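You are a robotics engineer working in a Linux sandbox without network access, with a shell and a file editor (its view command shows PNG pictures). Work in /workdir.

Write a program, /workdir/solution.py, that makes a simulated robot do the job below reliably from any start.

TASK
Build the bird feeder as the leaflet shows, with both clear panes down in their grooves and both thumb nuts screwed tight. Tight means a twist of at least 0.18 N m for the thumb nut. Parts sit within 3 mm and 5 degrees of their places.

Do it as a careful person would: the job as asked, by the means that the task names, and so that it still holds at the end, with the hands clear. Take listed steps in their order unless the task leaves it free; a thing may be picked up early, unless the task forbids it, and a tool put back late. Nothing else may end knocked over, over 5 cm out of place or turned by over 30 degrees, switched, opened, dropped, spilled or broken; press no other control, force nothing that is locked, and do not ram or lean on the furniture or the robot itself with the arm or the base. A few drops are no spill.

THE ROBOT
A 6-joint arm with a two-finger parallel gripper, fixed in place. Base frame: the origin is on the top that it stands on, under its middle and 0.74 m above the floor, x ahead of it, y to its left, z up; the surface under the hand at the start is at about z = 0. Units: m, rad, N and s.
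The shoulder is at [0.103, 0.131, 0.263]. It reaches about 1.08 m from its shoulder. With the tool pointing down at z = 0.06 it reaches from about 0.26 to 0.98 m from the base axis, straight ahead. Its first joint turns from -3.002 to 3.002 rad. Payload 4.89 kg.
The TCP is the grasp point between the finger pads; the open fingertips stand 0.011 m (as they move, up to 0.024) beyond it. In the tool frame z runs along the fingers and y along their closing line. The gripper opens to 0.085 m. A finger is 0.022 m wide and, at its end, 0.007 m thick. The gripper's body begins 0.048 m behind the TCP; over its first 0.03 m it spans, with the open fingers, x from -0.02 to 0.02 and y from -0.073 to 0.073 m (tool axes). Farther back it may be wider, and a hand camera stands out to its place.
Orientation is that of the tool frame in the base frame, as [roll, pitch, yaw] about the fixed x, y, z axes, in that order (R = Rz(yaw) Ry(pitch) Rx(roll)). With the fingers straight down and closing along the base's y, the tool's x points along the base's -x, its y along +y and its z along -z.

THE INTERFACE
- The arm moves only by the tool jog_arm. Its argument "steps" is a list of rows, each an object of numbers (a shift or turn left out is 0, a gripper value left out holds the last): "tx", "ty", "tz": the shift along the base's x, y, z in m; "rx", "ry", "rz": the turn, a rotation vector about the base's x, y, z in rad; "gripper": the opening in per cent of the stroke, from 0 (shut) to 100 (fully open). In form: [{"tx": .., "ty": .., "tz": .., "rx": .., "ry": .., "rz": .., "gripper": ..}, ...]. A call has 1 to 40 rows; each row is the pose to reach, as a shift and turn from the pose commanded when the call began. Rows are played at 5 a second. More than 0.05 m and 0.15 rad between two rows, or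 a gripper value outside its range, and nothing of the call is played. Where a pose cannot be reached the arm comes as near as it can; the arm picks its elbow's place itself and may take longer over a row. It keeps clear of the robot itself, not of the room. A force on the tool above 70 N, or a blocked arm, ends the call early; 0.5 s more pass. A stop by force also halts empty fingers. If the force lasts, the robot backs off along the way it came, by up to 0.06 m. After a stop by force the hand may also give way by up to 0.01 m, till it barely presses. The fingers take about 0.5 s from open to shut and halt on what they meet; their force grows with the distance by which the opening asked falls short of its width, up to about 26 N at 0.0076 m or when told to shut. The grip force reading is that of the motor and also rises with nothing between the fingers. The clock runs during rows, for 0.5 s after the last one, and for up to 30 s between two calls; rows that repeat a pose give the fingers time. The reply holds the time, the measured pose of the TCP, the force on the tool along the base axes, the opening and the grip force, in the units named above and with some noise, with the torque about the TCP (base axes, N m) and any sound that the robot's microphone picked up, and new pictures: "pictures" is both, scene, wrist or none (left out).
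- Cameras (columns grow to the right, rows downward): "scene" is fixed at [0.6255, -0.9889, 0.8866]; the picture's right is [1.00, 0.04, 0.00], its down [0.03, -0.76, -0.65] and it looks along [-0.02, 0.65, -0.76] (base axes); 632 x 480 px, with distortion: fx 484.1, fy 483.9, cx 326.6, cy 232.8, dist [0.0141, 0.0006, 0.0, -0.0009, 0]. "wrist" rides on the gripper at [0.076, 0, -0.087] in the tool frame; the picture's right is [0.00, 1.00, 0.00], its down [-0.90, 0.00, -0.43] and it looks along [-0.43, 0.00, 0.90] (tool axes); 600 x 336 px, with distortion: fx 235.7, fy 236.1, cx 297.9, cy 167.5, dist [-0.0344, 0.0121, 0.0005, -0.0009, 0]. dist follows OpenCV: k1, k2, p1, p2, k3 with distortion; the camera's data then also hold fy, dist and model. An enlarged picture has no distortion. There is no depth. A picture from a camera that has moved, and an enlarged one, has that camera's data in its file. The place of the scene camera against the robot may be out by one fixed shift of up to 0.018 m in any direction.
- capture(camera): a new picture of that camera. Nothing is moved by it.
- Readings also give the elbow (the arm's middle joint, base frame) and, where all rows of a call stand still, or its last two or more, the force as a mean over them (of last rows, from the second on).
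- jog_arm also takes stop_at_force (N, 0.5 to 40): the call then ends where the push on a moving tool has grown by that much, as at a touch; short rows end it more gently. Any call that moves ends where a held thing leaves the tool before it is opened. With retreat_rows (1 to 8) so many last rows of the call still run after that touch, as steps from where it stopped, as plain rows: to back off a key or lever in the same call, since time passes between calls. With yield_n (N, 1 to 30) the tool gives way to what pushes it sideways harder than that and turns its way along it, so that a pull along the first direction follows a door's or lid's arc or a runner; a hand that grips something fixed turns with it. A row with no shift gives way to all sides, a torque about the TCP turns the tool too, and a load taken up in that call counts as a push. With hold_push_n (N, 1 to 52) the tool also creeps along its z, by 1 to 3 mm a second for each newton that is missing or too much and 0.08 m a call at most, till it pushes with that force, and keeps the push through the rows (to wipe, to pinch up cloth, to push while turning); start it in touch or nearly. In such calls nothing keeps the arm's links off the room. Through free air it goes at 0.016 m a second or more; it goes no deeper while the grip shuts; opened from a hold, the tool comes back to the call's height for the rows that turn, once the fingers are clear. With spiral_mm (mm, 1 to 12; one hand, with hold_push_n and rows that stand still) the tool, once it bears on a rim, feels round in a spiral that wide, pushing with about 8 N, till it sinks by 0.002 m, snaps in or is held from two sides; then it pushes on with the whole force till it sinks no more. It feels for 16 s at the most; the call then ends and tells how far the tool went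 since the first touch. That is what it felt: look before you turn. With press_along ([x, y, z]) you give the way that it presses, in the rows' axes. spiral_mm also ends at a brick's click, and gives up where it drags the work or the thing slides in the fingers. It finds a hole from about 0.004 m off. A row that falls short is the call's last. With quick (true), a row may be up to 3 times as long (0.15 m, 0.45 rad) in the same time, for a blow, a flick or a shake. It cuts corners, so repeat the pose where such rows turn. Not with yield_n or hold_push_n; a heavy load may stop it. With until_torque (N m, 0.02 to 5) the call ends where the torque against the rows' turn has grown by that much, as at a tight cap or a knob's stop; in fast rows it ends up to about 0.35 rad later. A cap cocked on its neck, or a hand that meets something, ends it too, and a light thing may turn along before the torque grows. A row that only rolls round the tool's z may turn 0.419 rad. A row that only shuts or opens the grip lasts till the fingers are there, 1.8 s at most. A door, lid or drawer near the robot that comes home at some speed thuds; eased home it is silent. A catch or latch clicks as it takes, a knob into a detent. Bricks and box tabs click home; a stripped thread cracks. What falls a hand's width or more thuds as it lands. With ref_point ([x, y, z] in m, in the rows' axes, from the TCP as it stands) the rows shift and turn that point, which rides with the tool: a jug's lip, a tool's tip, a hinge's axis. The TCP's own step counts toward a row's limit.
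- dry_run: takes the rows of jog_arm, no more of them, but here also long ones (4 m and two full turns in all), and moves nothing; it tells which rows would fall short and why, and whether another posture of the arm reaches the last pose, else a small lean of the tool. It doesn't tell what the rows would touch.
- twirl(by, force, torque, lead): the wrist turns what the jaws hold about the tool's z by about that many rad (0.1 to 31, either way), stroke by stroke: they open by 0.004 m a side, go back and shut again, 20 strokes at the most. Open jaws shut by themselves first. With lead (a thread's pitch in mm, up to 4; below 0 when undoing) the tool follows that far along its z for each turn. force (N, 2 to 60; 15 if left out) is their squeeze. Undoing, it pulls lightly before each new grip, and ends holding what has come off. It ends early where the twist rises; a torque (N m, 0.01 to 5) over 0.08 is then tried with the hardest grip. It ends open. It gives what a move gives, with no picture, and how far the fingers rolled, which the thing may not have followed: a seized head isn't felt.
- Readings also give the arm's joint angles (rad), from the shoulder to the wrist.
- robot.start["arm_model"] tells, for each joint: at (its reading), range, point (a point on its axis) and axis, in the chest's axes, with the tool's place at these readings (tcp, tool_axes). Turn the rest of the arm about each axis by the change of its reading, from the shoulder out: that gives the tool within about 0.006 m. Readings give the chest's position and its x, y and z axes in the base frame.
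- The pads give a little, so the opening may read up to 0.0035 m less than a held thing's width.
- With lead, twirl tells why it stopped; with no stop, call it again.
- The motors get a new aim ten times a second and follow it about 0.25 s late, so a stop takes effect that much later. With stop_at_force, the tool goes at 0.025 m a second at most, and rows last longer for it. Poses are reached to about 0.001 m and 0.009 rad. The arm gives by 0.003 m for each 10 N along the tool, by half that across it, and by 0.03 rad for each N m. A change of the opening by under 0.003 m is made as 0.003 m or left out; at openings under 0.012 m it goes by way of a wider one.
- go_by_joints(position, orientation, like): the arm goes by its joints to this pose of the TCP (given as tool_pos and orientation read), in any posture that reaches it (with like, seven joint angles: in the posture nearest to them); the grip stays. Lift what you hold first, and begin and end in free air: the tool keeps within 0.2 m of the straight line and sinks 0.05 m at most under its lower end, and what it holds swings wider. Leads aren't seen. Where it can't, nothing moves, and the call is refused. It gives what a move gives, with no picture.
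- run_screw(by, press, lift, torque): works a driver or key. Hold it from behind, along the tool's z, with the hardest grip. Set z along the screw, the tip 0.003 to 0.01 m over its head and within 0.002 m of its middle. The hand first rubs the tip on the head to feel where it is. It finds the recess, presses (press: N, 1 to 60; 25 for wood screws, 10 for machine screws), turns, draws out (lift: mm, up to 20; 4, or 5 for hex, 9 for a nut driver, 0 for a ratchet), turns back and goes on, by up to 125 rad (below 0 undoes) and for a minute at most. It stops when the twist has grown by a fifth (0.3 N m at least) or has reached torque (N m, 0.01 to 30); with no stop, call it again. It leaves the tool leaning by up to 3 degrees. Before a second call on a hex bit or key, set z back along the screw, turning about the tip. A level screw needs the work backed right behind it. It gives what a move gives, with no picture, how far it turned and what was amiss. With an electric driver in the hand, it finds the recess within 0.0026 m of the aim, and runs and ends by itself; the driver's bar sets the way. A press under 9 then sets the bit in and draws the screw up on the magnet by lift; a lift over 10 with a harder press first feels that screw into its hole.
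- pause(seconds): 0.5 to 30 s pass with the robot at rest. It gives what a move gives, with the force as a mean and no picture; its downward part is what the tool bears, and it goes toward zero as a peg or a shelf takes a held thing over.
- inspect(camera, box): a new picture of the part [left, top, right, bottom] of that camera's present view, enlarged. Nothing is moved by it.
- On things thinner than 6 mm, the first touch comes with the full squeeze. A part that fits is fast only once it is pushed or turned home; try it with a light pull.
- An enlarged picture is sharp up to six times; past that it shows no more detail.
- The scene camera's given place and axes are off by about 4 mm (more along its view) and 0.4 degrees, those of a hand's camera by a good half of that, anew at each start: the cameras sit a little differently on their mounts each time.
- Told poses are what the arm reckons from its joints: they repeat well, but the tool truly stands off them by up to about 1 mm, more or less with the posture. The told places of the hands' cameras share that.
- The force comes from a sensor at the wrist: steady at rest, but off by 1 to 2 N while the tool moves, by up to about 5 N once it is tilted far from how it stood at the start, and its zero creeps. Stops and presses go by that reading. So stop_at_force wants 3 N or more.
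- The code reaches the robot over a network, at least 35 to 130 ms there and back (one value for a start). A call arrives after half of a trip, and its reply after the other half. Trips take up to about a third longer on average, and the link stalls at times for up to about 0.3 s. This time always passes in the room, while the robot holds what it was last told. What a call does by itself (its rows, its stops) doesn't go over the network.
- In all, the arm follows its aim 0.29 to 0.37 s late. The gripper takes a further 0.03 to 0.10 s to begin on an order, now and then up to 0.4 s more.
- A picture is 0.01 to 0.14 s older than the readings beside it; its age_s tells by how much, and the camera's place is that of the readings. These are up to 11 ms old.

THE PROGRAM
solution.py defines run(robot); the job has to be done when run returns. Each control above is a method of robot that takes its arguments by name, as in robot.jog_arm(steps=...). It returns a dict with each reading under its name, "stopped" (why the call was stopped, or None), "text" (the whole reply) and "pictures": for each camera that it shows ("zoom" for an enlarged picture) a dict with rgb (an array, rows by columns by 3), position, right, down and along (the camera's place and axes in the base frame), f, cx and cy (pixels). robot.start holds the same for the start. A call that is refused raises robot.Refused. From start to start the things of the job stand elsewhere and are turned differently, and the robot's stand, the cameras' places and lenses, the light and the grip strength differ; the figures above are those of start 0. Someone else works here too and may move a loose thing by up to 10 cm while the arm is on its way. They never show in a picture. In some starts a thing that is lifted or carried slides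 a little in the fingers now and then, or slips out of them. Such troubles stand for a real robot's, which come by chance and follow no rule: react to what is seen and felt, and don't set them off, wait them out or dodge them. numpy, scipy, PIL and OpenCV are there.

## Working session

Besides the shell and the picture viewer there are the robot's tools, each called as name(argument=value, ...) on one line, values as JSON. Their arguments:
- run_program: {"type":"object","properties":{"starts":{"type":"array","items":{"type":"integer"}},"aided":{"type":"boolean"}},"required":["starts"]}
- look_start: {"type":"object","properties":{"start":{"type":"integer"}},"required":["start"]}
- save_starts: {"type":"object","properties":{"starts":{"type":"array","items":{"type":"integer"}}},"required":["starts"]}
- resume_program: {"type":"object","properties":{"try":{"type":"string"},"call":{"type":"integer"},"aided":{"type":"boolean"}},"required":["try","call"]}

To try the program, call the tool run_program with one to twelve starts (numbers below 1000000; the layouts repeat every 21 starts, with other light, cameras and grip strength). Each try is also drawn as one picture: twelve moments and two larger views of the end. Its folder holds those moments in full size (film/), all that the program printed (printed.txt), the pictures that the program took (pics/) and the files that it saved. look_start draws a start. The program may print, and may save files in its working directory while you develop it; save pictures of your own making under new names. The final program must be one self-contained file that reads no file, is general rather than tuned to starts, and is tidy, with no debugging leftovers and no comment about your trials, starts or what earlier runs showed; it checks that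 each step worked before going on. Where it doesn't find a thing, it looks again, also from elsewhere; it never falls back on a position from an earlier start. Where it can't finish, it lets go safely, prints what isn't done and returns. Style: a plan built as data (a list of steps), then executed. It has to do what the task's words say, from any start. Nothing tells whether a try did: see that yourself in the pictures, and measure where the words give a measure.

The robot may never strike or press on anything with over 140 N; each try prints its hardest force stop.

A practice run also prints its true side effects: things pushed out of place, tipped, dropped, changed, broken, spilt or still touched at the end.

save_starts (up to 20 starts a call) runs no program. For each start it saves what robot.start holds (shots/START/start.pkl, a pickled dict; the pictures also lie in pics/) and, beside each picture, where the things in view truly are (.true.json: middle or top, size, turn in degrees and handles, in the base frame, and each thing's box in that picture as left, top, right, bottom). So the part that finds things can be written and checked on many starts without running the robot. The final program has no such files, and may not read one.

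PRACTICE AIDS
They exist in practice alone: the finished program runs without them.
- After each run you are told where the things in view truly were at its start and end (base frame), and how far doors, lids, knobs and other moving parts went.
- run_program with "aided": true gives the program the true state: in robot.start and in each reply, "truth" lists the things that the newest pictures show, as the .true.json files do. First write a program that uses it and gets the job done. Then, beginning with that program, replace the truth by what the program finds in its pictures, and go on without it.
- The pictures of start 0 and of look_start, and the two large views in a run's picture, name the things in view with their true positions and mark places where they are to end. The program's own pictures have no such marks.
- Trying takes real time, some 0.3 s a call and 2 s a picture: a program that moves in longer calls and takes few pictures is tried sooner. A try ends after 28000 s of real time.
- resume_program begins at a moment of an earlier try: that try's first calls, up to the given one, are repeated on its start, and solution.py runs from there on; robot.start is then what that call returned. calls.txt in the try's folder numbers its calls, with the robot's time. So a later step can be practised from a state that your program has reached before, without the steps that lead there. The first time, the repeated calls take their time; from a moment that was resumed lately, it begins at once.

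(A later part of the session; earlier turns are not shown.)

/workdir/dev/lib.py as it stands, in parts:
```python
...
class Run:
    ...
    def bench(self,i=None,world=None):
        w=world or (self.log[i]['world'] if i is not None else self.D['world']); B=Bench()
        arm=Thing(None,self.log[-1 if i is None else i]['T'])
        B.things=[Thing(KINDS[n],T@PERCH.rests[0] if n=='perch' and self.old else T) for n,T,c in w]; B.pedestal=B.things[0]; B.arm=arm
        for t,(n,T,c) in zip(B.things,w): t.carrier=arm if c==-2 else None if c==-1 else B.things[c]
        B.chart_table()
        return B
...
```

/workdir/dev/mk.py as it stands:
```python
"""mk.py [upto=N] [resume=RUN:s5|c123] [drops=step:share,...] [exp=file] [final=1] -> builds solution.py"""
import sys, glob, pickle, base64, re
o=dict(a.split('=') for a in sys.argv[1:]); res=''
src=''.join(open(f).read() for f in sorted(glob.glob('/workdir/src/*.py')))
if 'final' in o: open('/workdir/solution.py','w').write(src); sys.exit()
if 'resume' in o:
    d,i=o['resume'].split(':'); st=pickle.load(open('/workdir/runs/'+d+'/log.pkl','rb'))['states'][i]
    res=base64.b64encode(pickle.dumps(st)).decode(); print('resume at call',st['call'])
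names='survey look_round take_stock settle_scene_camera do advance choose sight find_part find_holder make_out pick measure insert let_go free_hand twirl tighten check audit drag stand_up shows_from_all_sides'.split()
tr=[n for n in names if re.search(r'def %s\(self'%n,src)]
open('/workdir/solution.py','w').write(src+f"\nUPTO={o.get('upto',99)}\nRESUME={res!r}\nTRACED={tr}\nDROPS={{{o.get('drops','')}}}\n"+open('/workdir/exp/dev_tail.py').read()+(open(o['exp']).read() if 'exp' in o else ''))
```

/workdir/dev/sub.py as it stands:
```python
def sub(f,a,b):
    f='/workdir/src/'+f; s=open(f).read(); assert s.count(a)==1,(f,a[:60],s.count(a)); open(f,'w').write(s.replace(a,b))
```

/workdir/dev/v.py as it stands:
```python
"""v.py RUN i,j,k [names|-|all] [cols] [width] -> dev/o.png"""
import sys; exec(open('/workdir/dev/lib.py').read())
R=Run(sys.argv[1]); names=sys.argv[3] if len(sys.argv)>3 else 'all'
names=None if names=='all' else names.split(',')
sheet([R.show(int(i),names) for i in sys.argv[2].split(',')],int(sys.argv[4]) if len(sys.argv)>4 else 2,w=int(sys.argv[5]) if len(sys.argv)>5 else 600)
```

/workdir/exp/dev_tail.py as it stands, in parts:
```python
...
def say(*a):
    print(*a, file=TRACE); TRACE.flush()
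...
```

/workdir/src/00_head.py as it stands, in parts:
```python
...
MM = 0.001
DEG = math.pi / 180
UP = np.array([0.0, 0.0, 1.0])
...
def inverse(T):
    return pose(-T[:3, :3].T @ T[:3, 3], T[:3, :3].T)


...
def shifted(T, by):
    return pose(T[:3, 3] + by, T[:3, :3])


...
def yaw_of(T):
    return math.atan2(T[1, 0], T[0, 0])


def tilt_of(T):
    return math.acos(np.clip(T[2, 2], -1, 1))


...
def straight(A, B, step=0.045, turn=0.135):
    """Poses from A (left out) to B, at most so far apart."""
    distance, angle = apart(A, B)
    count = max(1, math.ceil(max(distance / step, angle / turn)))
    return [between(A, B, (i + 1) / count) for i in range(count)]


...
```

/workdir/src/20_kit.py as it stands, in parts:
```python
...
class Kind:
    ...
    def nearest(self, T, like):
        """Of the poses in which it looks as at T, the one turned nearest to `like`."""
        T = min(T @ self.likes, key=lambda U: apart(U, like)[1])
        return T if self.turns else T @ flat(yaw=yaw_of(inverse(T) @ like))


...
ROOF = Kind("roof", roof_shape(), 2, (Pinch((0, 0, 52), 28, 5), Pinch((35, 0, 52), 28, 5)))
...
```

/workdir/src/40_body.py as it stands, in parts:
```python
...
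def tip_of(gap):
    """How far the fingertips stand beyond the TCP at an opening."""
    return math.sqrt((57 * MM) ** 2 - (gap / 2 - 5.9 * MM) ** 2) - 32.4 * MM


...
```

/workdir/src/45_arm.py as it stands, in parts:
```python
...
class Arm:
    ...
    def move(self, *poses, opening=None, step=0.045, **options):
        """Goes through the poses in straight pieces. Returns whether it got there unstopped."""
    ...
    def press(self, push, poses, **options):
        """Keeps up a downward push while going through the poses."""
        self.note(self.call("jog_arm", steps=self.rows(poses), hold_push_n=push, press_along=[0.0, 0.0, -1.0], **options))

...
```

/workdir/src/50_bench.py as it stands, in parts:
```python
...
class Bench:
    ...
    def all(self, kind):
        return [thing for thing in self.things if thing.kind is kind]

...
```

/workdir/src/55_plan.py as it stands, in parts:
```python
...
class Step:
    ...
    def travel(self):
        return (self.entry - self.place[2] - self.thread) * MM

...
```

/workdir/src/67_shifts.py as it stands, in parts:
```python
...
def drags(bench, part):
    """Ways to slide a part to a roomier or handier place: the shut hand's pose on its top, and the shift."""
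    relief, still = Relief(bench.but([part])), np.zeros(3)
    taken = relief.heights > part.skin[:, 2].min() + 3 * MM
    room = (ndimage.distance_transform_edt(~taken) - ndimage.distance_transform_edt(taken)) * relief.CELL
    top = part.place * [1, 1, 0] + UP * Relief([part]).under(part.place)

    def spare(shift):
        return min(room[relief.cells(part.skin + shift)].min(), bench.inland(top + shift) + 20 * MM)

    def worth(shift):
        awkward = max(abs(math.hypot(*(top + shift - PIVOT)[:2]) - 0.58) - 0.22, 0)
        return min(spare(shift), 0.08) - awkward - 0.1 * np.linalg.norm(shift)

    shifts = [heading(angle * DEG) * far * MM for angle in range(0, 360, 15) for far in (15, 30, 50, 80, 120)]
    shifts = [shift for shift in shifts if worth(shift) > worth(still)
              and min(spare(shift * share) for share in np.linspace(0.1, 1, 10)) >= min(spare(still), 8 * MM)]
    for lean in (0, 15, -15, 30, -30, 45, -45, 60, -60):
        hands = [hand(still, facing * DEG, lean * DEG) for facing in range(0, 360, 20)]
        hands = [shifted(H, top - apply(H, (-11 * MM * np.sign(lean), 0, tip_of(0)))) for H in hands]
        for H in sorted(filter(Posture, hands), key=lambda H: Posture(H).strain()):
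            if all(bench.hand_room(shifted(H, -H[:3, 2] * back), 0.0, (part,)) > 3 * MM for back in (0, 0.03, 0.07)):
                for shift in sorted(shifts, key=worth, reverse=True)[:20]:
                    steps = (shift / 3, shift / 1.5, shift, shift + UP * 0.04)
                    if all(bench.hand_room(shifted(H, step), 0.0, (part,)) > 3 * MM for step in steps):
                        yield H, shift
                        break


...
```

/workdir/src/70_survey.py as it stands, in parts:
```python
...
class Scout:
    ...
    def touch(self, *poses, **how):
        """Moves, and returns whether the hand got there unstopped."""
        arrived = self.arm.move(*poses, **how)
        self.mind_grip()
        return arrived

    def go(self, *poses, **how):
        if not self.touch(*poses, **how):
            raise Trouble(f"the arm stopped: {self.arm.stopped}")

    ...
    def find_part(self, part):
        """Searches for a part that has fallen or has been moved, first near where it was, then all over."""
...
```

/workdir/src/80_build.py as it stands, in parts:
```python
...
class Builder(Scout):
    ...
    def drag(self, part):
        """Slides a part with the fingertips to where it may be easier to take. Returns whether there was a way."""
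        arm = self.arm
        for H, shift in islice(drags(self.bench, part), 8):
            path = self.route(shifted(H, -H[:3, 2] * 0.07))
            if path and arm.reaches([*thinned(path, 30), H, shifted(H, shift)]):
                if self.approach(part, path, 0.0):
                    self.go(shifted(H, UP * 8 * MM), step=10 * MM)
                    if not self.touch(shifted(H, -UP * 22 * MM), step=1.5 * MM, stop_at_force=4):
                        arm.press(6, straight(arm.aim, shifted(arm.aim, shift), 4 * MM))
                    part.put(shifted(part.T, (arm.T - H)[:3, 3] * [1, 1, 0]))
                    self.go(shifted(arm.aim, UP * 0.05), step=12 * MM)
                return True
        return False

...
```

```bash
cd /workdir; cat dev/st.sh; awk '/^STEP 13/,0' runs/021_start30/trace.txt | cut -c1-260 | head -75
```

```text
#!/bin/bash
# st.sh run step [width]: one step's compact trace
awk -v s="$2" '/^STEP/{p=($2==s)} p' runs/$1/trace.txt | grep -v ' pic ' | grep -vE '^ > (do|measure|insert|let_go|check|sight|choose|pick)' | sed -E 's/ +/ /g; s/\[ /[/g; s/jog_arm //; s/ F=\[[^]]*\] tq=\[[^]]*\]( gap=[0-9.]+ g=0 )/\1/; s/ t=[0-9]+//; s/ tq=\[[^]]*\]//; s/stopped in row/row/; s/; the commanded pose is now the measured one//' | awk '/fit\[(measure|judge)\]/{n++; if(n>1)next} !/fit\[(measure|judge)\]/{n=0} 1' | grep -v 'fit\[overlook' | cut -c1-${3:-220}
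STEP 13 roof call 333 t=514
 > do roof 
 > advance roof roof c333
 > choose roof roof 
 > drag roof 
   #336 jog_arm n=16  d=[333.5 -89.3  -6.1] t=519 at [ 885.8 -429.3  145.8] F=[-0.1  1.1  0.9] tq=[-0.11, 0.01, -0.01] gap=0.0 g=19 
 > sight roof 
   #337 pic 139 wrist 
   #338 pic 140 wrist zoom
   fit[sight] roof m=0.97 n=854 moved [-0.2 -0.6 -0.6] [-0.09, 0.04, -0.16]
   sure? 0.97+0.99 at [ 912.4 -452.2   -0.6]
   #339 pic 141 scene 
   #340 jog_arm n=8  d=[ 13.6 -11.6 -59.5] t=522 at [ 899.1 -441.2   86.3] F=[-1.1  1.8  0.4] tq=[-0.2, -0.13, -0.02] gap=0.0 g=19 
   #341 jog_arm n=21 stop_a=4 d=[ -0.    0.1 -29.9] t=524 at [ 899.1 -441.2   82.4] F=[-1.2  1.3  0.3] tq=[-0.15, -0.15, 0.01] gap=0.0 g=20 STOP stopped in row 5 (touch)
   #342 jog_arm n=21 hold_p=6 d=[-40.   69.3   0. ] t=528 at [ 859.1 -372.1   41.8] F=[-0.2  0.   0.3] tq=[0.02, -0.02, 0.02] gap=0.0 g=19 
   #343 jog_arm n=6  d=[ 0.  0. 50.] t=530 at [ 858.8 -372.1   91.8] F=[0.3 1.3 0. ] tq=[-0.17, 0.04, -0.03] gap=0.0 g=19 
 > advance roof roof c343
 > choose roof roof 
 < choose cost 0.3 pinch (0, 0, 52) lean 0 open 44 berth feeder floor
   #346 jog_arm n=18  d=[ 13.5 -11.3   4.8] t=535 at [ 872.1 -382.8   96.8] F=[0.5 0.2 0.5] tq=[-0.02, 0.06, 0.02] gap=44.1 g=0 
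 > sight roof 
   #347 pic 142 wrist 
   #348 pic 143 wrist zoom
   fit[sight] roof m=0.24 n=606 moved [0.2 0.5 0.2] [-0.01, 0.0, 0.01]
   sure? 0.24+0.46 at [ 878.2 -395.1   -0.3]
 < sight gone roof
 > find_part roof 
   #350 jog_arm n=18  d=[-59.8  28.9 133.9] t=540 at [ 812.2 -354.1  230.9] F=[-0.1  0.5  0.2] tq=[-0.07, -0.01, 0.0] gap=84.6 g=0 
   #351 pic 144 wrist 
   #352 pic 145 wrist zoom
   #354 jog_arm n=14  d=[ 16.4 -79.6  -0.1] t=544 at [ 829.  -434.2  230.5] F=[ 0.7 -0.1  0.6] tq=[0.02, 0.11, 0.0] gap=84.6 g=0 
   #355 pic 146 wrist 
   #356 pic 147 wrist zoom
   #358 jog_arm n=25  d=[ 56.3 116.    0. ] t=550 at [ 885.4 -318.   230.7] F=[0.4 0.1 0.5] tq=[-0.01, 0.07, 0.0] gap=84.6 g=0 
   #359 pic 148 wrist 
   #360 pic 149 wrist zoom
   #361 pic 150 scene 
 > make_out roof    
   fit[best_of] roof m=0.41 n=631 moved [-1.4 -2.5  3.7] [-0.56, 0.92, 0.4]
   fit[best_of] roof m=0.96 n=3050 moved [-0.1  1.6  0.1] [-0.08, -0.01, -0.38]
   fit[best_of] roof m=0.96 n=3050 moved [-0.  0.  0.] [0.0, 0.0, -0.0]
   fit[best_of] roof m=0.28 n=1756 moved [ 0.1 -0.2 -1.3] [0.96, -1.31, 0.73]
   fit[best_of] roof m=0.28 n=1756 moved [-0.   0.2 -1.3] [-0.97, 1.29, 0.73]
   fit[best_of] roof m=0.96 n=3050 moved [-0. -0.  0.] [-0.0, -0.0, -0.0]
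 < make_out m=0.96 c=0.99 n=3050 [ 912.  -452.2    0.1] [-0.07, -0.05, 66.56]
   sure? 0.96+0.99 at [ 912.  -452.2    0.1]
   sure? 0.96+0.99 at [ 912.  -452.2    0.1]
 < found [ 912.  -452.2    0. ] [-0.0, -0.0, 66.56] 
 > advance roof roof c361
 > choose roof roof 
 > drag roof 
   (cpu 8 s)
   #364 jog_arm n=13  d=[  -0.1 -111.8  -84.3] t=563 at [ 885.1 -429.3  146.3] F=[-0.2  0.6  1.4] tq=[-0.03, 0.01, 0.0] gap=0.0 g=17 
 > sight roof 
   #365 pic 151 wrist 
   #366 pic 152 wrist zoom
   fit[sight] roof m=0.97 n=852 moved [ 0.  -0.3 -0.6] [-0.07, 0.04, 0.01]
   sure? 0.97+0.99 at [ 912.2 -452.3   -0.6]
   #367 pic 153 scene 
   #368 jog_arm n=8  d=[ 13.9 -11.7 -59.6] t=566 at [ 899.2 -441.6   87.1] F=[-0.7  1.7  0.4] tq=[-0.22, -0.07, -0.01] gap=0.0 g=18 
   #369 jog_arm n=22 stop_a=4 d=[ -0.    0.  -30.1] t=568 at [ 899.2 -441.5   82.5] F=[-1.4  0.8  1.3] tq=[-0.06, -0.09, 0.01] gap=0.0 g=18 STOP stopped in row 6 (touch)
   #370 jog_arm n=21 hold_p=6 d=[-40.   69.3   0. ] t=572 at [ 859.3 -372.1   45.9] F=[-0.1  0.4  0.2] tq=[-0.02, -0.01, 0.01] gap=0.0 g=17 
   #371 jog_arm n=6  d=[ 0.  0. 50.] t=574 at [ 859.1 -372.    96.6] F=[-0.6  1.3 -0.3] tq=[-0.17, -0.09, -0.03] gap=0.0 g=17 
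 > advance roof roof c371
 > choose roof roof 
 < choose cost 0.3 pinch (0, 0, 52) lean 0 open 44 berth feeder floor
   #374 jog_arm n=18  d=[ 13.3 -10.9   0.3] t=579 at [ 872.1 -383.1   97.1] F=[0.3 0.1 0.9] tq=[0.0, 0.05, 0.02] gap=44.1 g=0 
 > sight roof 
   #375 pic 154 wrist 
   #376 pic 155 wrist zoom
   fit[sight] roof m=0.23 n=612 moved [0.5 0.3 0.1] [-0.01, 0.0, 0.07]
   sure? 0.23+0.46 at [ 878.4 -394.4   -0.5]
 < sight gone roof
 > find_part roof 
   #378 jog_arm n=18  d=[-59.9  29.1 133.8] t=584 at [ 812.5 -354.1  230.6] F=[ 0.  -0.4  0. ] tq=[0.06, -0.01, 0.01] gap=84.6 g=0 
```

```bash
cd /workdir; grep -E "hold_p|DRAGGED|stop_a=4" runs/020_start13/trace.txt | cut -c1-260 | head -12; echo; grep -E "hold_p|stop_a=4" runs/021_start34/trace.txt | cut -c1-260 | tail -8;  awk '/^STEP 13/,0' runs/021_start30/trace.txt | grep -E "hold_p|stop_a=4|< found" | cut -c1-200 | head -30
```

```text
   #33 jog_arm n=24 stop_a=4 d=[  0.   0. -33.] t=77 at [ 854.7 -478.3   82.6] F=[ 0.3 -1.6  2.1] tq=[0.22, 0.0, 0.07] gap=0.0 g=28 
   #34 jog_arm n=4 hold_p=5 d=[-10.7   6.4   0. ] t=79 at [ 845.2 -471.9   82.6] F=[ 1.5 -2.5  4. ] tq=[0.17, -0.02, 0.03] gap=0.0 g=27 
   #36 jog_arm n=4 hold_p=5 d=[-10.7   6.4   0. ] t=81 at [ 834.9 -465.2   82.7] F=[ 2.7 -2.   4.3] tq=[0.19, 0.06, 0.03] gap=0.0 g=24 
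DRAGGED roof [-21.4  12.9   0. ] [-20.1  11.8   0. ] -0.33068653598760717
   #57 jog_arm n=23 stop_a=4 d=[  0.   -0.1 -32.9] t=119 at [ 317.4 -323.2   49.3] F=[-0.2 -0.8  0.7] tq=[0.07, -0.07, 0.0] gap=0.0 g=27 STOP stopped in row 23 (touch)
   #58 jog_arm n=2 hold_p=5 d=[-4.8 -5.8  0. ] t=120 at [ 313.  -328.4   49.2] F=[2.2 1.5 5.9] tq=[0.1, -0.01, -0.01] gap=0.0 g=24 
   #60 jog_arm n=2 hold_p=5 d=[-4.8 -5.8  0. ] t=121 at [ 308.4 -334.8   49.2] F=[1.8 2.3 6.2] tq=[0.02, -0.06, 0.0] gap=0.0 g=24 
DRAGGED seed wedge [ -9.5 -11.6  -0. ] [ -9.2 -12.7   0. ] -0.033956564901230495

   #562 jog_arm n=22 stop_a=4 d=[ -0.   0. -30.] t=921 at [ 821.8 -488.1   82.4] F=[-2.1 -1.3  1.2] tq=[0.21, -0.26, 0.08] gap=0.0 g=24 STOP stopped in row 6 (touch)
   #563 jog_arm n=20 hold_p=6 d=[-80.   0.   0.] t=925 at [ 741.9 -488.9   48.7] F=[-1.2 -1.2  0.2] tq=[0.19, -0.14, 0.05] gap=0.0 g=24 
   #591 jog_arm n=22 stop_a=4 d=[  0.  -0. -30.] t=973 at [ 821.5 -488.1   82.1] F=[-2.  -0.9  1.4] tq=[0.17, -0.21, 0.07] gap=0.0 g=22 STOP stopped in row 7 (touch)
   #592 jog_arm n=20 hold_p=6 d=[-80.   0.   0.] t=978 at [ 742.2 -487.8   45.6] F=[-1.8 -1.5  0.5] tq=[0.23, -0.23, 0.08] gap=0.0 g=22 
   #620 jog_arm n=21 stop_a=4 d=[  0.  -0. -30.] t=1025 at [ 822.2 -487.8   82.5] F=[-1.9 -1.3  1.4] tq=[0.2, -0.25, 0.07] gap=0.0 g=23 STOP stopped in row 6 (touch)
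   #621 jog_arm n=20 hold_p=6 d=[-80.   0.   0.] t=1030 at [ 742.1 -488.5   43.6] F=[-1.7 -1.1  0.2] tq=[0.17, -0.22, 0.05] gap=0.0 g=23 
   #649 jog_arm n=21 stop_a=4 d=[  0.  -0. -30.] t=1076 at [ 821.8 -488.    82.2] F=[-2.6 -1.5  1.3] tq=[0.2, -0.34, 0.09] gap=0.0 g=23 STOP stopped in row 6 (touch)
   #650 jog_arm n=20 hold_p=6 d=[-80.   0.   0.] t=1081 at [ 742.2 -488.4   43. ] F=[-2.1 -1.1  0.4] tq=[0.19, -0.27, 0.07] gap=0.0 g=23 
   #341 jog_arm n=21 stop_a=4 d=[ -0.    0.1 -29.9] t=524 at [ 899.1 -441.2   82.4] F=[-1.2  1.3  0.3] tq=[-0.15, -0.15, 0.01] gap=0.0 g=20 STOP stopped in row 5 (touch)
   #342 jog_arm n=21 hold_p=6 d=[-40.   69.3   0. ] t=528 at [ 859.1 -372.1   41.8] F=[-0.2  0.   0.3] tq=[0.02, -0.02, 0.02] gap=0.0 g=19 
 < found [ 912.  -452.2    0. ] [-0.0, -0.0, 66.56] 
   #369 jog_arm n=22 stop_a=4 d=[ -0.    0.  -30.1] t=568 at [ 899.2 -441.5   82.5] F=[-1.4  0.8  1.3] tq=[-0.06, -0.09, 0.01] gap=0.0 g=18 STOP stopped in row 6 (touch)
   #370 jog_arm n=21 hold_p=6 d=[-40.   69.3   0. ] t=572 at [ 859.3 -372.1   45.9] F=[-0.1  0.4  0.2] tq=[-0.02, -0.01, 0.01] gap=0.0 g=17 
 < found [ 912.1 -452.4    0. ] [0.0, -0.0, -113.44] 
   #397 jog_arm n=21 stop_a=4 d=[  0.   -0.1 -30. ] t=612 at [ 899.  -440.9   82.4] F=[-0.6  1.3  1. ] tq=[-0.16, -0.06, -0.01] gap=0.0 g=20 STOP stopped in row 6 (touch)
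   #398 jog_arm n=21 hold_p=6 d=[-40.   69.3   0. ] t=617 at [ 859.2 -371.9   43.4] F=[-0.3  1.2  0.6] tq=[-0.13, -0.04, -0.01] gap=0.0 g=20 
 < found [ 912.4 -452.6    0. ] [-0.0, -0.0, 66.47] 
   #425 jog_arm n=21 stop_a=4 d=[  0.   0. -30.] t=657 at [ 899.2 -441.8   82.7] F=[-1.4  1.9  1. ] tq=[-0.24, -0.17, 0.0] gap=0.0 g=19 STOP stopped in row 5 (touch)
   #426 jog_arm n=21 hold_p=6 d=[-40.   69.3   0. ] t=662 at [ 859.6 -372.4   41. ] F=[0.  1.5 0.7] tq=[-0.16, 0.0, -0.02] gap=0.0 g=19 
 < found [ 912.7 -452.5    0. ] [-0.0, -0.0, 66.55] 
   #453 jog_arm n=21 stop_a=4 d=[ -0.   0. -30.] t=702 at [ 899.4 -441.4   82.6] F=[-0.6  0.7  0.7] tq=[-0.07, -0.06, 0.01] gap=0.0 g=20 STOP stopped in row 6 (touch)
   #454 jog_arm n=21 hold_p=6 d=[-40.   69.3   0. ] t=707 at [ 859.7 -372.2   44.2] F=[-0.7  1.2  0.7] tq=[-0.13, -0.1, 0.0] gap=0.0 g=20 
 < found [ 912.7 -452.4    0. ] [0.0, -0.0, -113.42] 
   #481 jog_arm n=21 stop_a=4 d=[ -0.   0. -30.] t=746 at [ 899.8 -441.3   82.3] F=[-0.7  0.5  1.2] tq=[-0.04, -0.08, 0.04] gap=0.0 g=20 STOP stopped in row 5 (touch)
   #482 jog_arm n=21 hold_p=6 d=[-40.   69.3   0. ] t=751 at [ 859.7 -372.5   43.8] F=[-0.2  1.   0.6] tq=[-0.1, -0.04, -0.02] gap=0.0 g=19 
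 < found [ 912.9 -452.8    0. ] [0.0, -0.0, -113.46] 
   #509 jog_arm n=22 stop_a=4 d=[ -0.   -0.1 -30. ] t=790 at [ 899.5 -441.9   82.4] F=[-1.5  0.7  0.6] tq=[-0.07, -0.17, 0.03] gap=0.0 g=19 STOP stopped in row 6 (touch)
   #510 jog_arm n=21 hold_p=6 d=[-40.   69.3   0. ] t=795 at [ 860.1 -372.9   44.8] F=[-0.4  0.9  0.8] tq=[-0.09, -0.04, 0.0] gap=0.0 g=20 
 < found [ 912.7 -452.4    0. ] [-0.0, -0.0, 66.48] 
   #537 jog_arm n=21 stop_a=4 d=[  0.1  -0.  -29.9] t=834 at [ 899.4 -441.2   82.2] F=[-0.4  0.8  0.9] tq=[-0.09, -0.05, 0.01] gap=0.0 g=14 STOP stopped in row 6 (touch)
   #538 jog_arm n=21 hold_p=6 d=[-40.   69.3   0. ] t=838 at [ 859.7 -372.3   47.5] F=[0.5 0.5 0.8] tq=[-0.04, 0.07, -0.01] gap=0.0 g=13 
 < found [ 913.1 -452.4    0. ] [0.0, 0.0, -113.44] 
   #565 jog_arm n=21 stop_a=4 d=[ -0.1  -0.  -30. ] t=877 at [ 900.5 -440.9   82.2] F=[-0.7  0.7  1.9] tq=[-0.02, -0.01, 0.0] gap=0.0 g=19 STOP stopped in row 6 (touch)
   #566 jog_arm n=21 hold_p=6 d=[-40.   69.3   0. ] t=882 at [ 860.4 -372.    43.8] F=[-0.6  0.9 -0.8] tq=[-0.12, -0.11, 0.0] gap=0.0 g=19 
 < found [ 913.8 -452.7    0. ] [0.0, -0.0, -113.5] 
   #593 jog_arm n=22 stop_a=4 d=[ -0.1   0.  -30. ] t=921 at [ 901.2 -441.7   82.7] F=[-0.7  1.5  0.7] tq=[-0.18, -0.1, 0.0] gap=0.0 g=19 STOP stopped in row 6 (touch)
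   #594 jog_arm n=21 hold_p=6 d=[-40.   69.3   0. ] t=926 at [ 861.4 -372.8   43.8] F=[0.1 0.8 0.3] tq=[-0.08, 0.0, -0.02] gap=0.0 g=19 
 < found [ 913.6 -452.7    0. ] [-0.0, -0.0, 66.53] 
```

```bash
cd /workdir; python3 dev/v.py 021_start30 139,141,142,143 roof 2 700
```

```text
(no output)
```

View /workdir/dev/o.png

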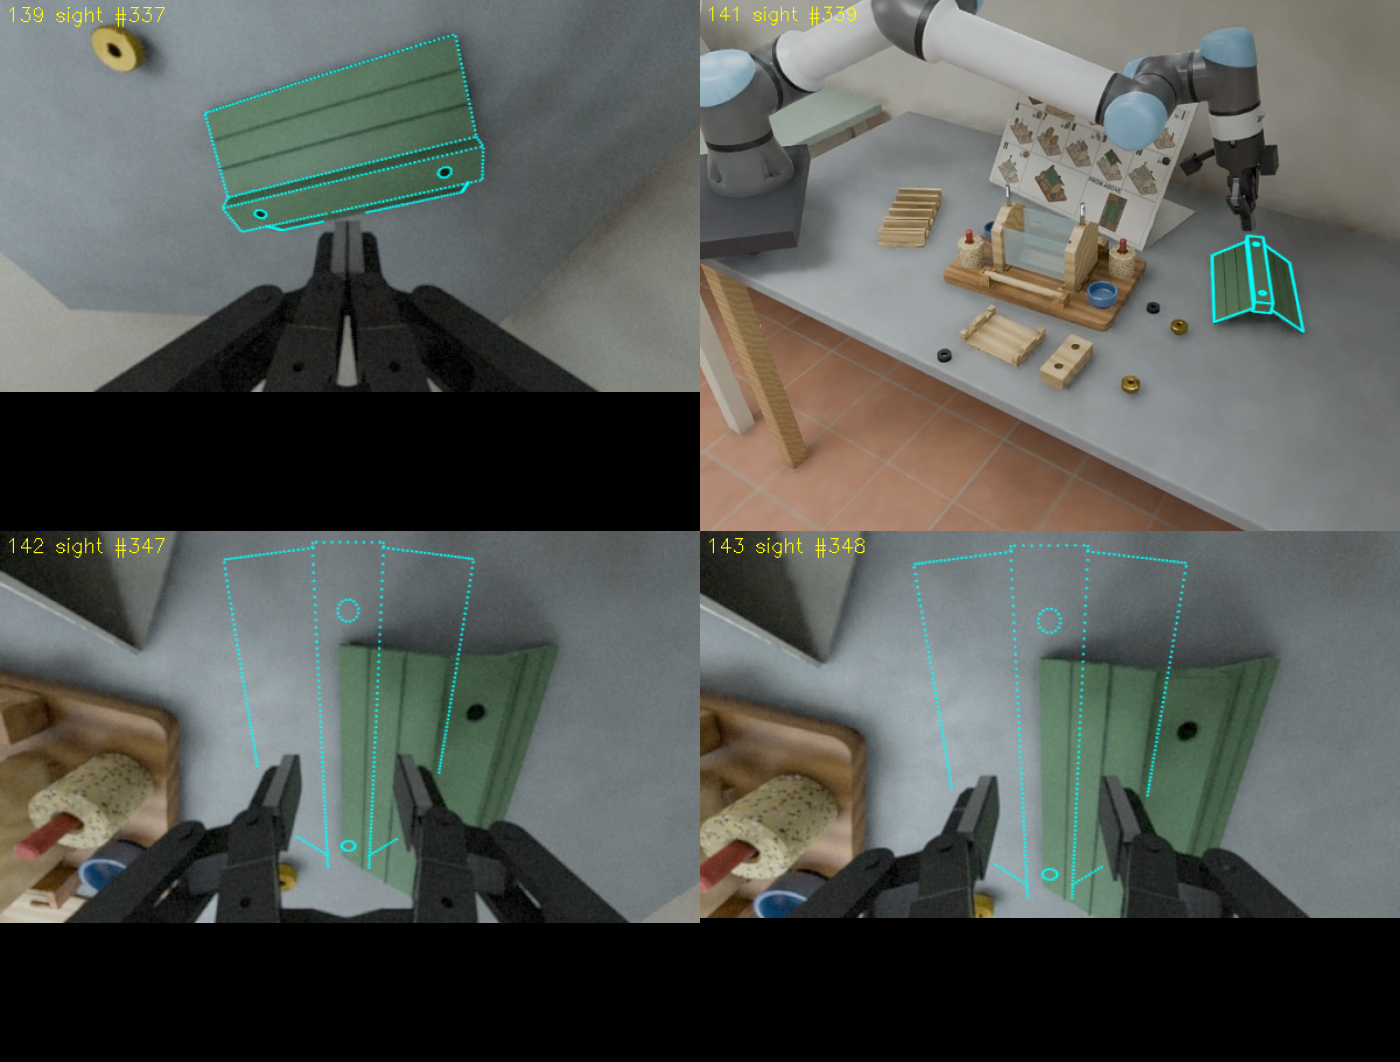

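```bash
cd /workdir; cat > exp/x_drag2.py <<'E'
def experiment(b):
    arm=b.arm; part=b.bench.all(ROOF)[0]
    for mode in ('stand','plain'):
        H,shift=next(drags(b.bench,part)) if mode=='stand' else (shifted(H,(part.T-T0)[:3,3]*[1,1,0]),-shift/2)
        T0=part.T; say('MODE',mode,shift*1000,180-tilt_of(H)/DEG)
        b.travel(shifted(H,-H[:3,2]*.07),0.0); b.go(shifted(H,UP*8*MM),step=10*MM)
        b.touch(shifted(H,-UP*22*MM),step=1.5*MM,stop_at_force=4)
        if mode=='stand':
            arm.press(7,[arm.aim]*4)
            for k in range(4): arm.press(7,straight(arm.aim,shifted(arm.aim,shift/4),4*MM))
        else:
            arm.move(shifted(arm.aim,-UP*3*MM))
            for k in range(4): arm.move(shifted(arm.aim,shift/4),step=4*MM)
        arm.move(shifted(arm.aim,UP*.05)); before=part.T
        b.find_part(part); say('DRAGGED',part.kind.name,shift*1000,(part.T-before)[:3,3]*1000,yaw_of(inverse(before)@part.kind.nearest(part.T,before))/DEG)
E
python3 dev/mk.py resume=021_start30:s13 exp=exp/x_drag2.py
```

```text
resume at call 333
```

resume_program(try="021_start30", call=333, aided=true)

```text
start 30: the program ran to its end; ended at 593 s after 48 calls; force stops 0; side effects: none; picture: runs/022_start30/film.png
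truly, at the start (base frame, m): feeder floor middle [0.573, -0.311, 0.085], turned -39.0 degrees; gable middle [0.35, -0.056, 0.061], turned -106.0 degrees; hopper pane middle [0.325, -0.141, 0.044], turned -16.0 degrees; perch middle [0.453, -0.478, 0.02], turned -46.0 degrees; suet peg middle [0.535, -0.564, 0.045], turned -46.0 degrees; suet roll middle [0.713, -0.772, 0.023], turned -162.0 degrees; water dish middle [0.276, -0.368, 0.017], turned 85.0 degrees; sealing washer middle [0.373, -0.481, 0.005], turned 149.0 degrees; gable middle [0.366, -0.002, 0.061], turned -106.0 degrees; hopper pane middle [0.336, -0.103, 0.044], turned -16.0 degrees; perch middle [0.484, -0.448, 0.02], turned -46.0 degrees; suet peg middle [0.57, -0.53, 0.045], turned -46.0 degrees; suet roll middle [0.86, -0.668, 0.023], turned -106.0 degrees; water dish middle [0.243, -0.209, 0.017], turned 40.0 degrees; sealing washer middle [0.726, -0.452, 0.005], turned -127.0 degrees; seed wedge middle [0.379, -0.352, 0.013], turned -57.0 degrees
truly, at the end (base frame, m): feeder floor middle [0.573, -0.311, 0.085], turned -39.0 degrees; gable middle [0.627, -0.356, 0.073], turned 141.0 degrees; hopper pane middle [0.596, -0.284, 0.068], turned -39.0 degrees; perch middle [0.519, -0.377, 0.036], turned -39.0 degrees; suet peg middle [0.445, -0.264, 0.046], turned -37.0 degrees; suet roll middle [0.446, -0.265, 0.041], turned -160.0 degrees; water dish middle [0.643, -0.428, 0.023], turned 129.0 degrees; sealing washer middle [0.373, -0.481, 0.005], turned 149.0 degrees; gable middle [0.519, -0.267, 0.073], turned -40.0 degrees; hopper pane middle [0.55, -0.339, 0.068], turned -39.0 degrees; perch middle [0.627, -0.245, 0.036], turned -39.0 degrees; suet peg middle [0.7, -0.357, 0.046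], turned -29.0 degrees; suet roll middle [0.699, -0.359, 0.041], turned -171.0 degrees; water dish middle [0.503, -0.195, 0.023], turned 55.0 degrees; sealing washer middle [0.726, -0.452, 0.005], turned -127.0 degrees; seed wedge middle [0.573, -0.311, 0.031], turned -39.0 degrees
left [13, 14, 15, 16, 17] t=592
```

```bash
cd /workdir; grep -E "MODE|hold_p|DRAGGED|jog_arm" runs/022_start30/trace.txt | cut -c1-200 | head -40
```

```text
MODE stand [-40.   69.3   0. ] 15.0
   #335 jog_arm n=16  d=[333.5 -89.3  -6.1] t=518 at [ 885.2 -429.5  145.5] F=[0.  1.3 0.2] tq=[-0.15, 0.0, -0.03] gap=0.0 g=19 
   #336 jog_arm n=8  d=[ 13.9 -11.6 -59.5] t=520 at [ 899.  -440.8   86.6] F=[-0.5  0.8  0.7] tq=[-0.08, -0.04, 0.01] gap=0.0 g=19 
   #337 jog_arm n=21 stop_a=4 d=[ -0.  -0. -30.] t=522 at [ 898.7 -440.5   82.2] F=[0.2 1.6 1. ] tq=[-0.18, 0.05, -0.02] gap=0.0 g=19 STOP stopped in row 6 (touch)
   #338 jog_arm n=4 hold_p=7 d=[0. 0. 0.] t=524 at [ 898.8 -440.6   82. ] F=[-2.2  2.9  7.3] tq=[-0.11, 0.1, 0.0] gap=0.0 g=19 
   #339 jog_arm n=6 hold_p=7 d=[-10.   17.3   0. ] t=526 at [ 888.9 -423.8   75.6] F=[-0.4  1.1  0.2] tq=[-0.13, -0.06, -0.01] gap=0.0 g=19 
   #340 jog_arm n=6 hold_p=7 d=[-10.   17.3   0. ] t=528 at [ 879.2 -406.7   58.3] F=[ 0.2  0.7 -0.4] tq=[-0.07, 0.01, -0.02] gap=0.0 g=19 
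   #341 jog_arm n=6 hold_p=7 d=[-10.   17.3   0. ] t=529 at [ 869.4 -389.7   43.2] F=[-1.9 -0.1  4. ] tq=[-0.16, -0.07, -0.03] gap=0.0 g=20 
   #342 jog_arm n=6 hold_p=7 d=[-10.   17.3   0. ] t=531 at [ 859.2 -371.8   31.9] F=[-1.1  1.1  0.2] tq=[-0.12, -0.15, 0.0] gap=0.0 g=20 
   #343 jog_arm n=3  d=[ 0.  0. 50.] t=532 at [ 859.1 -371.6   81.9] F=[-0.5  1.1  0.3] tq=[-0.14, -0.05, -0.02] gap=0.0 g=19 
   #345 jog_arm n=9  d=[-40.1 -29.9 229.8] t=535 at [ 818.9 -401.8  311.9] F=[ 0.7  0.9 -0.3] tq=[-0.12, 0.12, 0.01] gap=85.0 g=0 
   #349 jog_arm n=21  d=[  4.8 -62.2 -81.3] t=540 at [ 824.  -463.6  230. ] F=[1.1 0.5 0.5] tq=[-0.07, 0.16, 0.01] gap=85.0 g=0 
   #353 jog_arm n=24  d=[ 33.7  58.9 -20.4] t=546 at [ 857.3 -404.8  209.8] F=[0.6 0.1 0.3] tq=[-0.02, 0.08, 0.02] gap=85.0 g=0 
   #354 jog_arm n=14  d=[15.8 31.7 20.6] t=550 at [ 873.1 -373.3  230. ] F=[ 0.4 -0.4  0.6] tq=[0.06, 0.05, 0.0] gap=85.0 g=0 
DRAGGED roof [-40.   69.3   0. ] [ 0.9 -0.6  0. ] -0.20349528799029876
MODE plain [ 20.  -34.6  -0. ] 15.0
   #359 jog_arm n=20  d=[ 12.6 -56.7 -84.2] t=562 at [ 885.9 -430.   146.1] F=[0.  0.6 1.1] tq=[-0.03, 0.03, 0.01] gap=0.0 g=20 
   #360 jog_arm n=8  d=[ 13.9 -11.6 -59.6] t=565 at [ 899.5 -441.5   86.4] F=[-0.7  1.5  0.8] tq=[-0.16, -0.08, 0.0] gap=0.0 g=20 
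   #361 jog_arm n=21 stop_a=4 d=[  0.   0. -30.] t=566 at [ 899.7 -441.5   82.5] F=[-0.2  1.7  1.7] tq=[-0.17, 0.02, -0.03] gap=0.0 g=20 STOP stopped in row 6 (touch)
   #362 jog_arm n=2  d=[ 0.  0. -3.] t=568 at [ 899.7 -441.5   82.4] F=[-2.1  2.4  6.2] tq=[-0.09, 0.03, -0.01] gap=0.0 g=19 
   #363 jog_arm n=4  d=[ 5.  -8.7  0. ] t=569 at [ 904.8 -449.    82.3] F=[-1.4  4.3  5.9] tq=[-0.1, -0.07, -0.02] gap=0.0 g=19 
   #364 jog_arm n=4  d=[ 5.  -8.7  0. ] t=570 at [ 910.  -458.2   82.3] F=[-1.5  3.7  4.5] tq=[-0.11, -0.06, 0.0] gap=0.0 g=19 
   #365 jog_arm n=4  d=[ 5.  -8.7  0. ] t=572 at [ 914.9 -467.6   82.3] F=[-2.6  2.3  5.3] tq=[0.02, -0.09, 0.03] gap=0.0 g=20 
   #366 jog_arm n=4  d=[ 5.  -8.7  0. ] t=574 at [ 920.2 -476.6   82.4] F=[-1.3  3.5  5.3] tq=[-0.15, 0.0, -0.03] gap=0.0 g=19 
   #367 jog_arm n=3  d=[ 0.  0. 50.] t=575 at [ 918.6 -475.9  129.3] F=[-0.7  0.8 -0.2] tq=[-0.09, -0.11, 0.0] gap=0.0 g=19 
   #369 jog_arm n=10  d=[-99.3  73.8 182.3] t=578 at [ 820.4 -402.7  311.6] F=[0.7 0.4 1.3] tq=[-0.05, 0.09, 0.0] gap=85.0 g=0 
   #373 jog_arm n=21  d=[  4.6 -62.1 -81.2] t=583 at [ 824.8 -464.6  230.5] F=[0.1 0.2 0.1] tq=[-0.02, 0.03, 0.0] gap=85.0 g=0 
   #377 jog_arm n=24  d=[ 33.7  59.  -20.5] t=589 at [ 859.3 -405.9  210.1] F=[ 0.4 -0.1  0.1] tq=[0.02, 0.06, 0.01] gap=85.0 g=0 
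   #378 jog_arm n=14  d=[15.6 31.8 20.5] t=592 at [ 874.3 -374.   230.7] F=[0.8 0.8 0.4] tq=[-0.09, 0.12, 0.01] gap=85.0 g=0 
DRAGGED roof [ 20.  -34.6  -0. ] [ 21.  -34.9   0. ] 1.0732993468572016
```

```bash
cd /workdir; cat dev/sub.py; python3 - <<'E'
exec(open('/workdir/dev/sub.py').read())
sub('67_shifts.py','(-11 * MM * np.sign(lean), 0, tip_of(0))','(11 * MM * np.sign(lean), 0, tip_of(0))')
sub('80_build.py','''                        arm.press(6, straight(arm.aim, shifted(arm.aim, shift), 4 * MM))
''','''                        self.go(shifted(arm.aim, -UP * 3.5 * MM))
                        self.touch(shifted(arm.aim, shift), step=4 * MM, stop_at_force=15)
''')
E
dev/st.sh 021_start24 12 200 | head -70
```

```text
def sub(f,a,b):
    f='/workdir/src/'+f; s=open(f).read(); assert s.count(a)==1,(f,a[:60],s.count(a)); open(f,'w').write(s.replace(a,b))
STEP 12 pane call 348
 > advance pane pane c348
 < choose cost 0.8 pinch (0, 0, 66) lean 8 open 19 berth feeder floor
 #351 n=13 d=[-261.2 -20.3 -120.6] at [313.7 -133. 122.9] gap=19.1 g=0 
 sure? 0.77+1.00 at [373.2 -86.5 0. ]
 fit[sight] pane m=0.46 n=300 moved [-0.3 0. 0. ] [-0.1, -0.0, 0.7]
 #355 n=2 d=[0.2 -0.5 -0. ] at [314.8 -133. 123. ] gap=19.1 g=0 
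 #356 n=11 stop_a=6 d=[0. 0. -36.4] at [314.7 -133.6 85.9] gap=19.1 g=0 
 #357 n=2 d=[0. 0. 0.] at [314.6 -133.5 86. ] F=[0.4 0. 0.1] gap=2.9 g=23 
 #359 n=38 d=[188.1 -179.7 118. ] at [315.8 -164.7 126.3] F=[0.1 0.4 -0.5] gap=0.0 g=20 STOP row 6: the held thing left the tool
 #360 n=2 d=[0. 0. 0.] at [315.9 -164.9 126.2] gap=11.9 g=0 
 ! advance: the pane left the fingers
 > advance pane pane c360
 > find_part pane 
 #362 n=7 d=[-56.9 37. 104.2] at [259. -127.7 230.1] gap=85.3 g=0 
 #366 n=21 d=[53.3 -101.3 0.2] at [312.2 -229.2 230.5] gap=85.3 g=0 
 #370 n=24 d=[43.9 61.5 -20.5] at [356.2 -167.3 210.1] gap=85.3 g=0 
 #371 n=14 d=[17.2 35.4 20.5] at [373.6 -132.3 230.7] gap=85.3 g=0 
 > make_out pane 
 fit[best_of] pane m=0.30 n=1244 moved [0.4 3.9 3.1] [1.89, 0.4, 0.06]
 fit[best_of] pane m=0.72 n=1172 moved [-4.5 0.2 -1.3] [-0.06, 0.17, 0.02]
 fit[best_of] pane m=0.54 n=274 moved [-0. 0.2 1.2] [-0.13, 0.0, -1.81]
 fit[best_of] pane m=0.51 n=1387 moved [-1. -0.2 1.6] [0.09, 1.95, 2.26]
 fit[best_of] pane m=0.49 n=1380 moved [-1.6 3.2 0.6] [2.14, 1.61, 0.03]
 fit[best_of] pane m=0.49 n=1343 moved [1.6 1.7 0.1] [1.21, -1.47, -0.18]
 fit[best_of] pane m=0.54 n=1394 moved [6.4 -1.6 0. ] [-1.51, -8.79, 1.96]
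 fit[best_of] pane m=0.50 n=1425 moved [4.6 -1.4 2.1] [-0.72, -2.8, -0.37]
 fit[best_of] pane m=0.44 n=1379 moved [2.8 -3.9 -0.2] [-2.74, -5.52, 2.15]
 fit[best_of] pane m=0.44 n=1383 moved [3.6 -0.8 0.9] [-2.69, -4.12, 1.13]
 fit[best_of] pane m=0.49 n=1383 moved [-0. 0.7 1.4] [0.34, 7.07, 0.7]
 fit[best_of] pane m=0.72 n=1172 moved [-0. 0. -0.] [0.0, 0.0, -0.0]
 fit[best_of] pane m=0.72 n=1172 moved [-0. 0. -0.] [0.0, -0.0, 0.0]
 fit[best_of] pane m=0.72 n=1172 moved [0. -0. -0.] [-0.0, 0.0, 0.0]
 fit[best_of] pane m=0.72 n=1172 moved [0. -0. -0.] [-0.0, -0.0, -0.0]
 < make_out m=0.72 c=0.21 n=1172 [315.9 -135.4 6.7] [-0.03, -0.19, -52.96]
 sure? 0.72+0.21 at [315.9 -135.4 6.7]
 (cpu 9 s)
 #376 n=26 d=[-123.7 -6.1 24.7] at [249.8 -138.7 255.5] gap=85.3 g=0 
 #380 n=24 d=[86.3 -26.3 -45.3] at [336. -164.8 209.7] gap=85.3 g=0 
 #381 n=11 d=[35.5 -6.2 45.3] at [371.6 -170.8 255.1] gap=85.3 g=0 
 #385 n=17 d=[-25.2 94.2 0. ] at [346.3 -77. 255.5] gap=85.3 g=0 
 > make_out pane 
 fit[best_of] pane m=0.22 n=1078 moved [2.4 -1.3 1.1] [-2.56, -1.34, 1.0]
 fit[best_of] pane m=0.69 n=1052 moved [-4.3 0.1 -2.1] [-0.03, -0.19, 0.04]
 fit[best_of] pane m=0.46 n=107 moved [-1.4 0.3 1.3] [1.01, 1.79, -0.54]
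 fit[best_of] pane m=0.47 n=1236 moved [0.7 -0.7 2. ] [-0.92, -0.67, 0.22]
 fit[best_of] pane m=0.31 n=1264 moved [-1.9 0.9 -2.1] [1.62, 0.2, 0.83]
 fit[best_of] pane m=0.35 n=1244 moved [-0.4 -1.2 1.2] [0.2, 1.26, 1.46]
 fit[best_of] pane m=0.49 n=1234 moved [-0.7 -2.1 0.7] [-1.65, -0.21, 0.48]
 fit[best_of] pane m=0.39 n=1228 moved [0.3 -2.3 0.6] [-0.17, -1.97, -1.54]
 fit[best_of] pane m=0.40 n=1222 moved [1.3 -4.6 1.6] [-3.05, -1.17, -1.76]
 fit[best_of] pane m=0.29 n=1162 moved [-1.4 0.3 1. ] [0.34, 1.8, 0.05]
 fit[best_of] pane m=0.36 n=1266 moved [2. 1.8 0.4] [-1.73, -4.89, -3.66]
 fit[best_of] pane m=0.69 n=1052 moved [-0. -0. -0.] [0.0, -0.0, 0.0]
 fit[best_of] pane m=0.69 n=1052 moved [-0. 0. 0.] [-0.0, 0.0, -0.0]
 fit[best_of] pane m=0.69 n=1052 moved [0. -0. 0.] [0.0, -0.0, -0.0]
 fit[best_of] pane m=0.69 n=1052 moved [0. 0. -0.] [-0.0, 0.0, 0.0]
 < make_out m=0.69 c=0.25 n=1052 [316. -135.4 81.9] [-161.02, 80.19, 0.25]
 sure? 0.69+0.25 at [316. -135.4 81.9]
 (cpu 8 s)
 #389 n=11 d=[127.1 -50.8 -86. ] at [473.5 -128.1 169.3] gap=85.3 g=0 
 #392 dry would fall short: row 18, 19, 20, 21, 22, 23, 24, 25, 26, 27, 28, 29, 30, 31, 32 (row 18: the arm would meet the robot's body; short by 0.009 m and 0.087 rad; no clear posture reaches the la
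 #393 dry would fall short: row 29, 30, 31, 32 (row 29: the arm would meet the robot's body; short by 0.008 m and 0.052 rad; no clear posture reaches the last pose from here; it does with the tool tur
 #394 dry would fall short: row 16, 17, 18, 19, 20, 21, 22, 23, 24, 25, 26, 27, 28, 29, 30, 31, 32 (row 16: the arm would meet the robot's body; short by 0.014 m and 0.122 rad; no clear posture reache
 #395 dry would fall short: row 30, 31, 32 (row 30: the arm would meet the robot's body; short by 0.009 m and 0.105 rad; no clear posture reaches the last pose from here; it does with the tool turned 
 #396 dry would fall short: row 30, 31, 32 (row 30: the arm would meet the robot's body; short by 0.01 m and 0.122 rad; no clear posture reaches the last pose from here; it does with the tool turned b
 #398 n=25 d=[-181.3 -145.9 40.7] at [292.2 -272.9 210.2] gap=85.3 g=0 
 #399 n=11 d=[-76.1 -18.5 -40.8] at [215.9 -291.5 169.8] gap=85.3 g=0 
 #402 dry would fall short: row 14, 15, 16, 17, 18, 19, 20, 21, 22, 23, 24, 25 (row 14: the arm would meet the robot's body; short by 0.017 m and 0.122 rad; another posture of the arm reaches the last
 #403 dry would fall short: row 8, 14, 15, 16, 17, 18, 19, 20, 21, 22, 23, 24, 25 (row 8: the arm would meet the robot's body; short by 0.008 m and 0.052 rad; another posture of the arm reaches the la
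```

```bash
cd /workdir; dev/st.sh 021_start23 12 160 | grep -E "sure|gone|found|advance|fit\[sight" ; echo; dev/st.sh 021_start27 12 160 | grep -E "sure|gone|found|advance|fit\[sight"; echo; grep -h "sure?" runs/02[12]_*/trace.txt runs/019*/trace.txt | sed -E 's/.*sure\? ([0-9.]+)\+(-?[0-9.]+).*/\1 \2/' | awk '$1+$2<1.25 && $1>0.5' | sort -rn | uniq -c | head -50 | paste - - - - -
```

```text
 > advance pane pane c303
 sure? 0.42+0.97 at [313.5 -95. 0. ]
 < sight gone gable stand
 sure? 0.52+0.99 at [313.7 -94. -0. ]
 < found [313.7 -94. -0. ] [-0.0, -0.0, -14.14] 
 > advance pane pane c312
 sure? 0.40+0.98 at [316.5 -83.1 0. ]
 < sight gone gable stand
 sure? 0.80+0.90 at [312.9 -98.6 0. ]
 < found [312.9 -98.6 0. ] [-0.0, 0.0, 165.94] 
 > advance pane pane c321
 sure? 0.91+0.95 at [312.8 -98.5 0. ]
 fit[sight] pane m=0.96 n=382 moved [0.3 0.9 0. ] [0.61, 0.12, 0.02]
 fit[measure] pane m=0.93 n=264 moved [-0.4 -0.1 0.4] [-0.08, 0.16, 0.05]

 > advance pane pane c294
 sure? 0.39+0.99 at [345.2 -96.4 0. ]
 < sight gone gable stand
 sure? 0.58+0.90 at [348.3 -94.4 0. ]
 < found [348.3 -94.4 0. ] [-0.0, -0.0, 130.35] 
 > advance pane pane c303
 sure? 0.74+1.00 at [343.4 -98.4 0. ]
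 fit[sight] pane m=0.51 n=288 moved [-0. -1.3 -0. ] [-1.33, 0.05, -0.15]
 > advance pane pane c309
 sure? 0.83+0.96 at [343.4 -98.1 0. ]
 fit[sight] pane m=0.60 n=312 moved [0.7 -0.3 0. ] [-0.77, -0.04, 0.05]
 fit[measure] pane m=0.93 n=288 moved [-0.4 -0.3 0.3] [-0.08, 0.01, -0.19]

      1 0.95 0.00	      1 0.92 0.27	      4 0.92 0.00	     12 0.91 0.01	      2 0.91 0.00
      1 0.90 0.17	      2 0.90 0.02	      4 0.90 0.01	      6 0.89 0.01	      1 0.88 0.20
      2 0.88 0.01	      2 0.87 0.23	      1 0.80 0.20	      1 0.78 0.29	      1 0.76 0.44
      1 0.74 0.26	      1 0.73 0.31	      1 0.73 0.00	      1 0.72 0.28	      1 0.72 0.27
      1 0.72 0.21	      1 0.72 0.19	      1 0.72 0.01	      1 0.71 0.25	      2 0.71 0.22
      1 0.71 0.21	      1 0.70 0.33	      1 0.70 0.26	      2 0.70 0.25	      1 0.70 0.24
      1 0.70 0.23	      2 0.70 0.22	      6 0.69 0.25	      2 0.69 0.24	      1 0.68 0.32
      1 0.68 0.25	      2 0.67 0.41	      1 0.67 0.40	      1 0.67 0.30	      1 0.67 0.25
      1 0.67 0.24	      1 0.67 0.13	      1 0.67 0.04	      1 0.66 0.42	      2 0.66 0.41
      1 0.66 0.38	      1 0.66 0.37	      1 0.66 0.34	      1 0.66 0.24	      1 0.66 0.21
```

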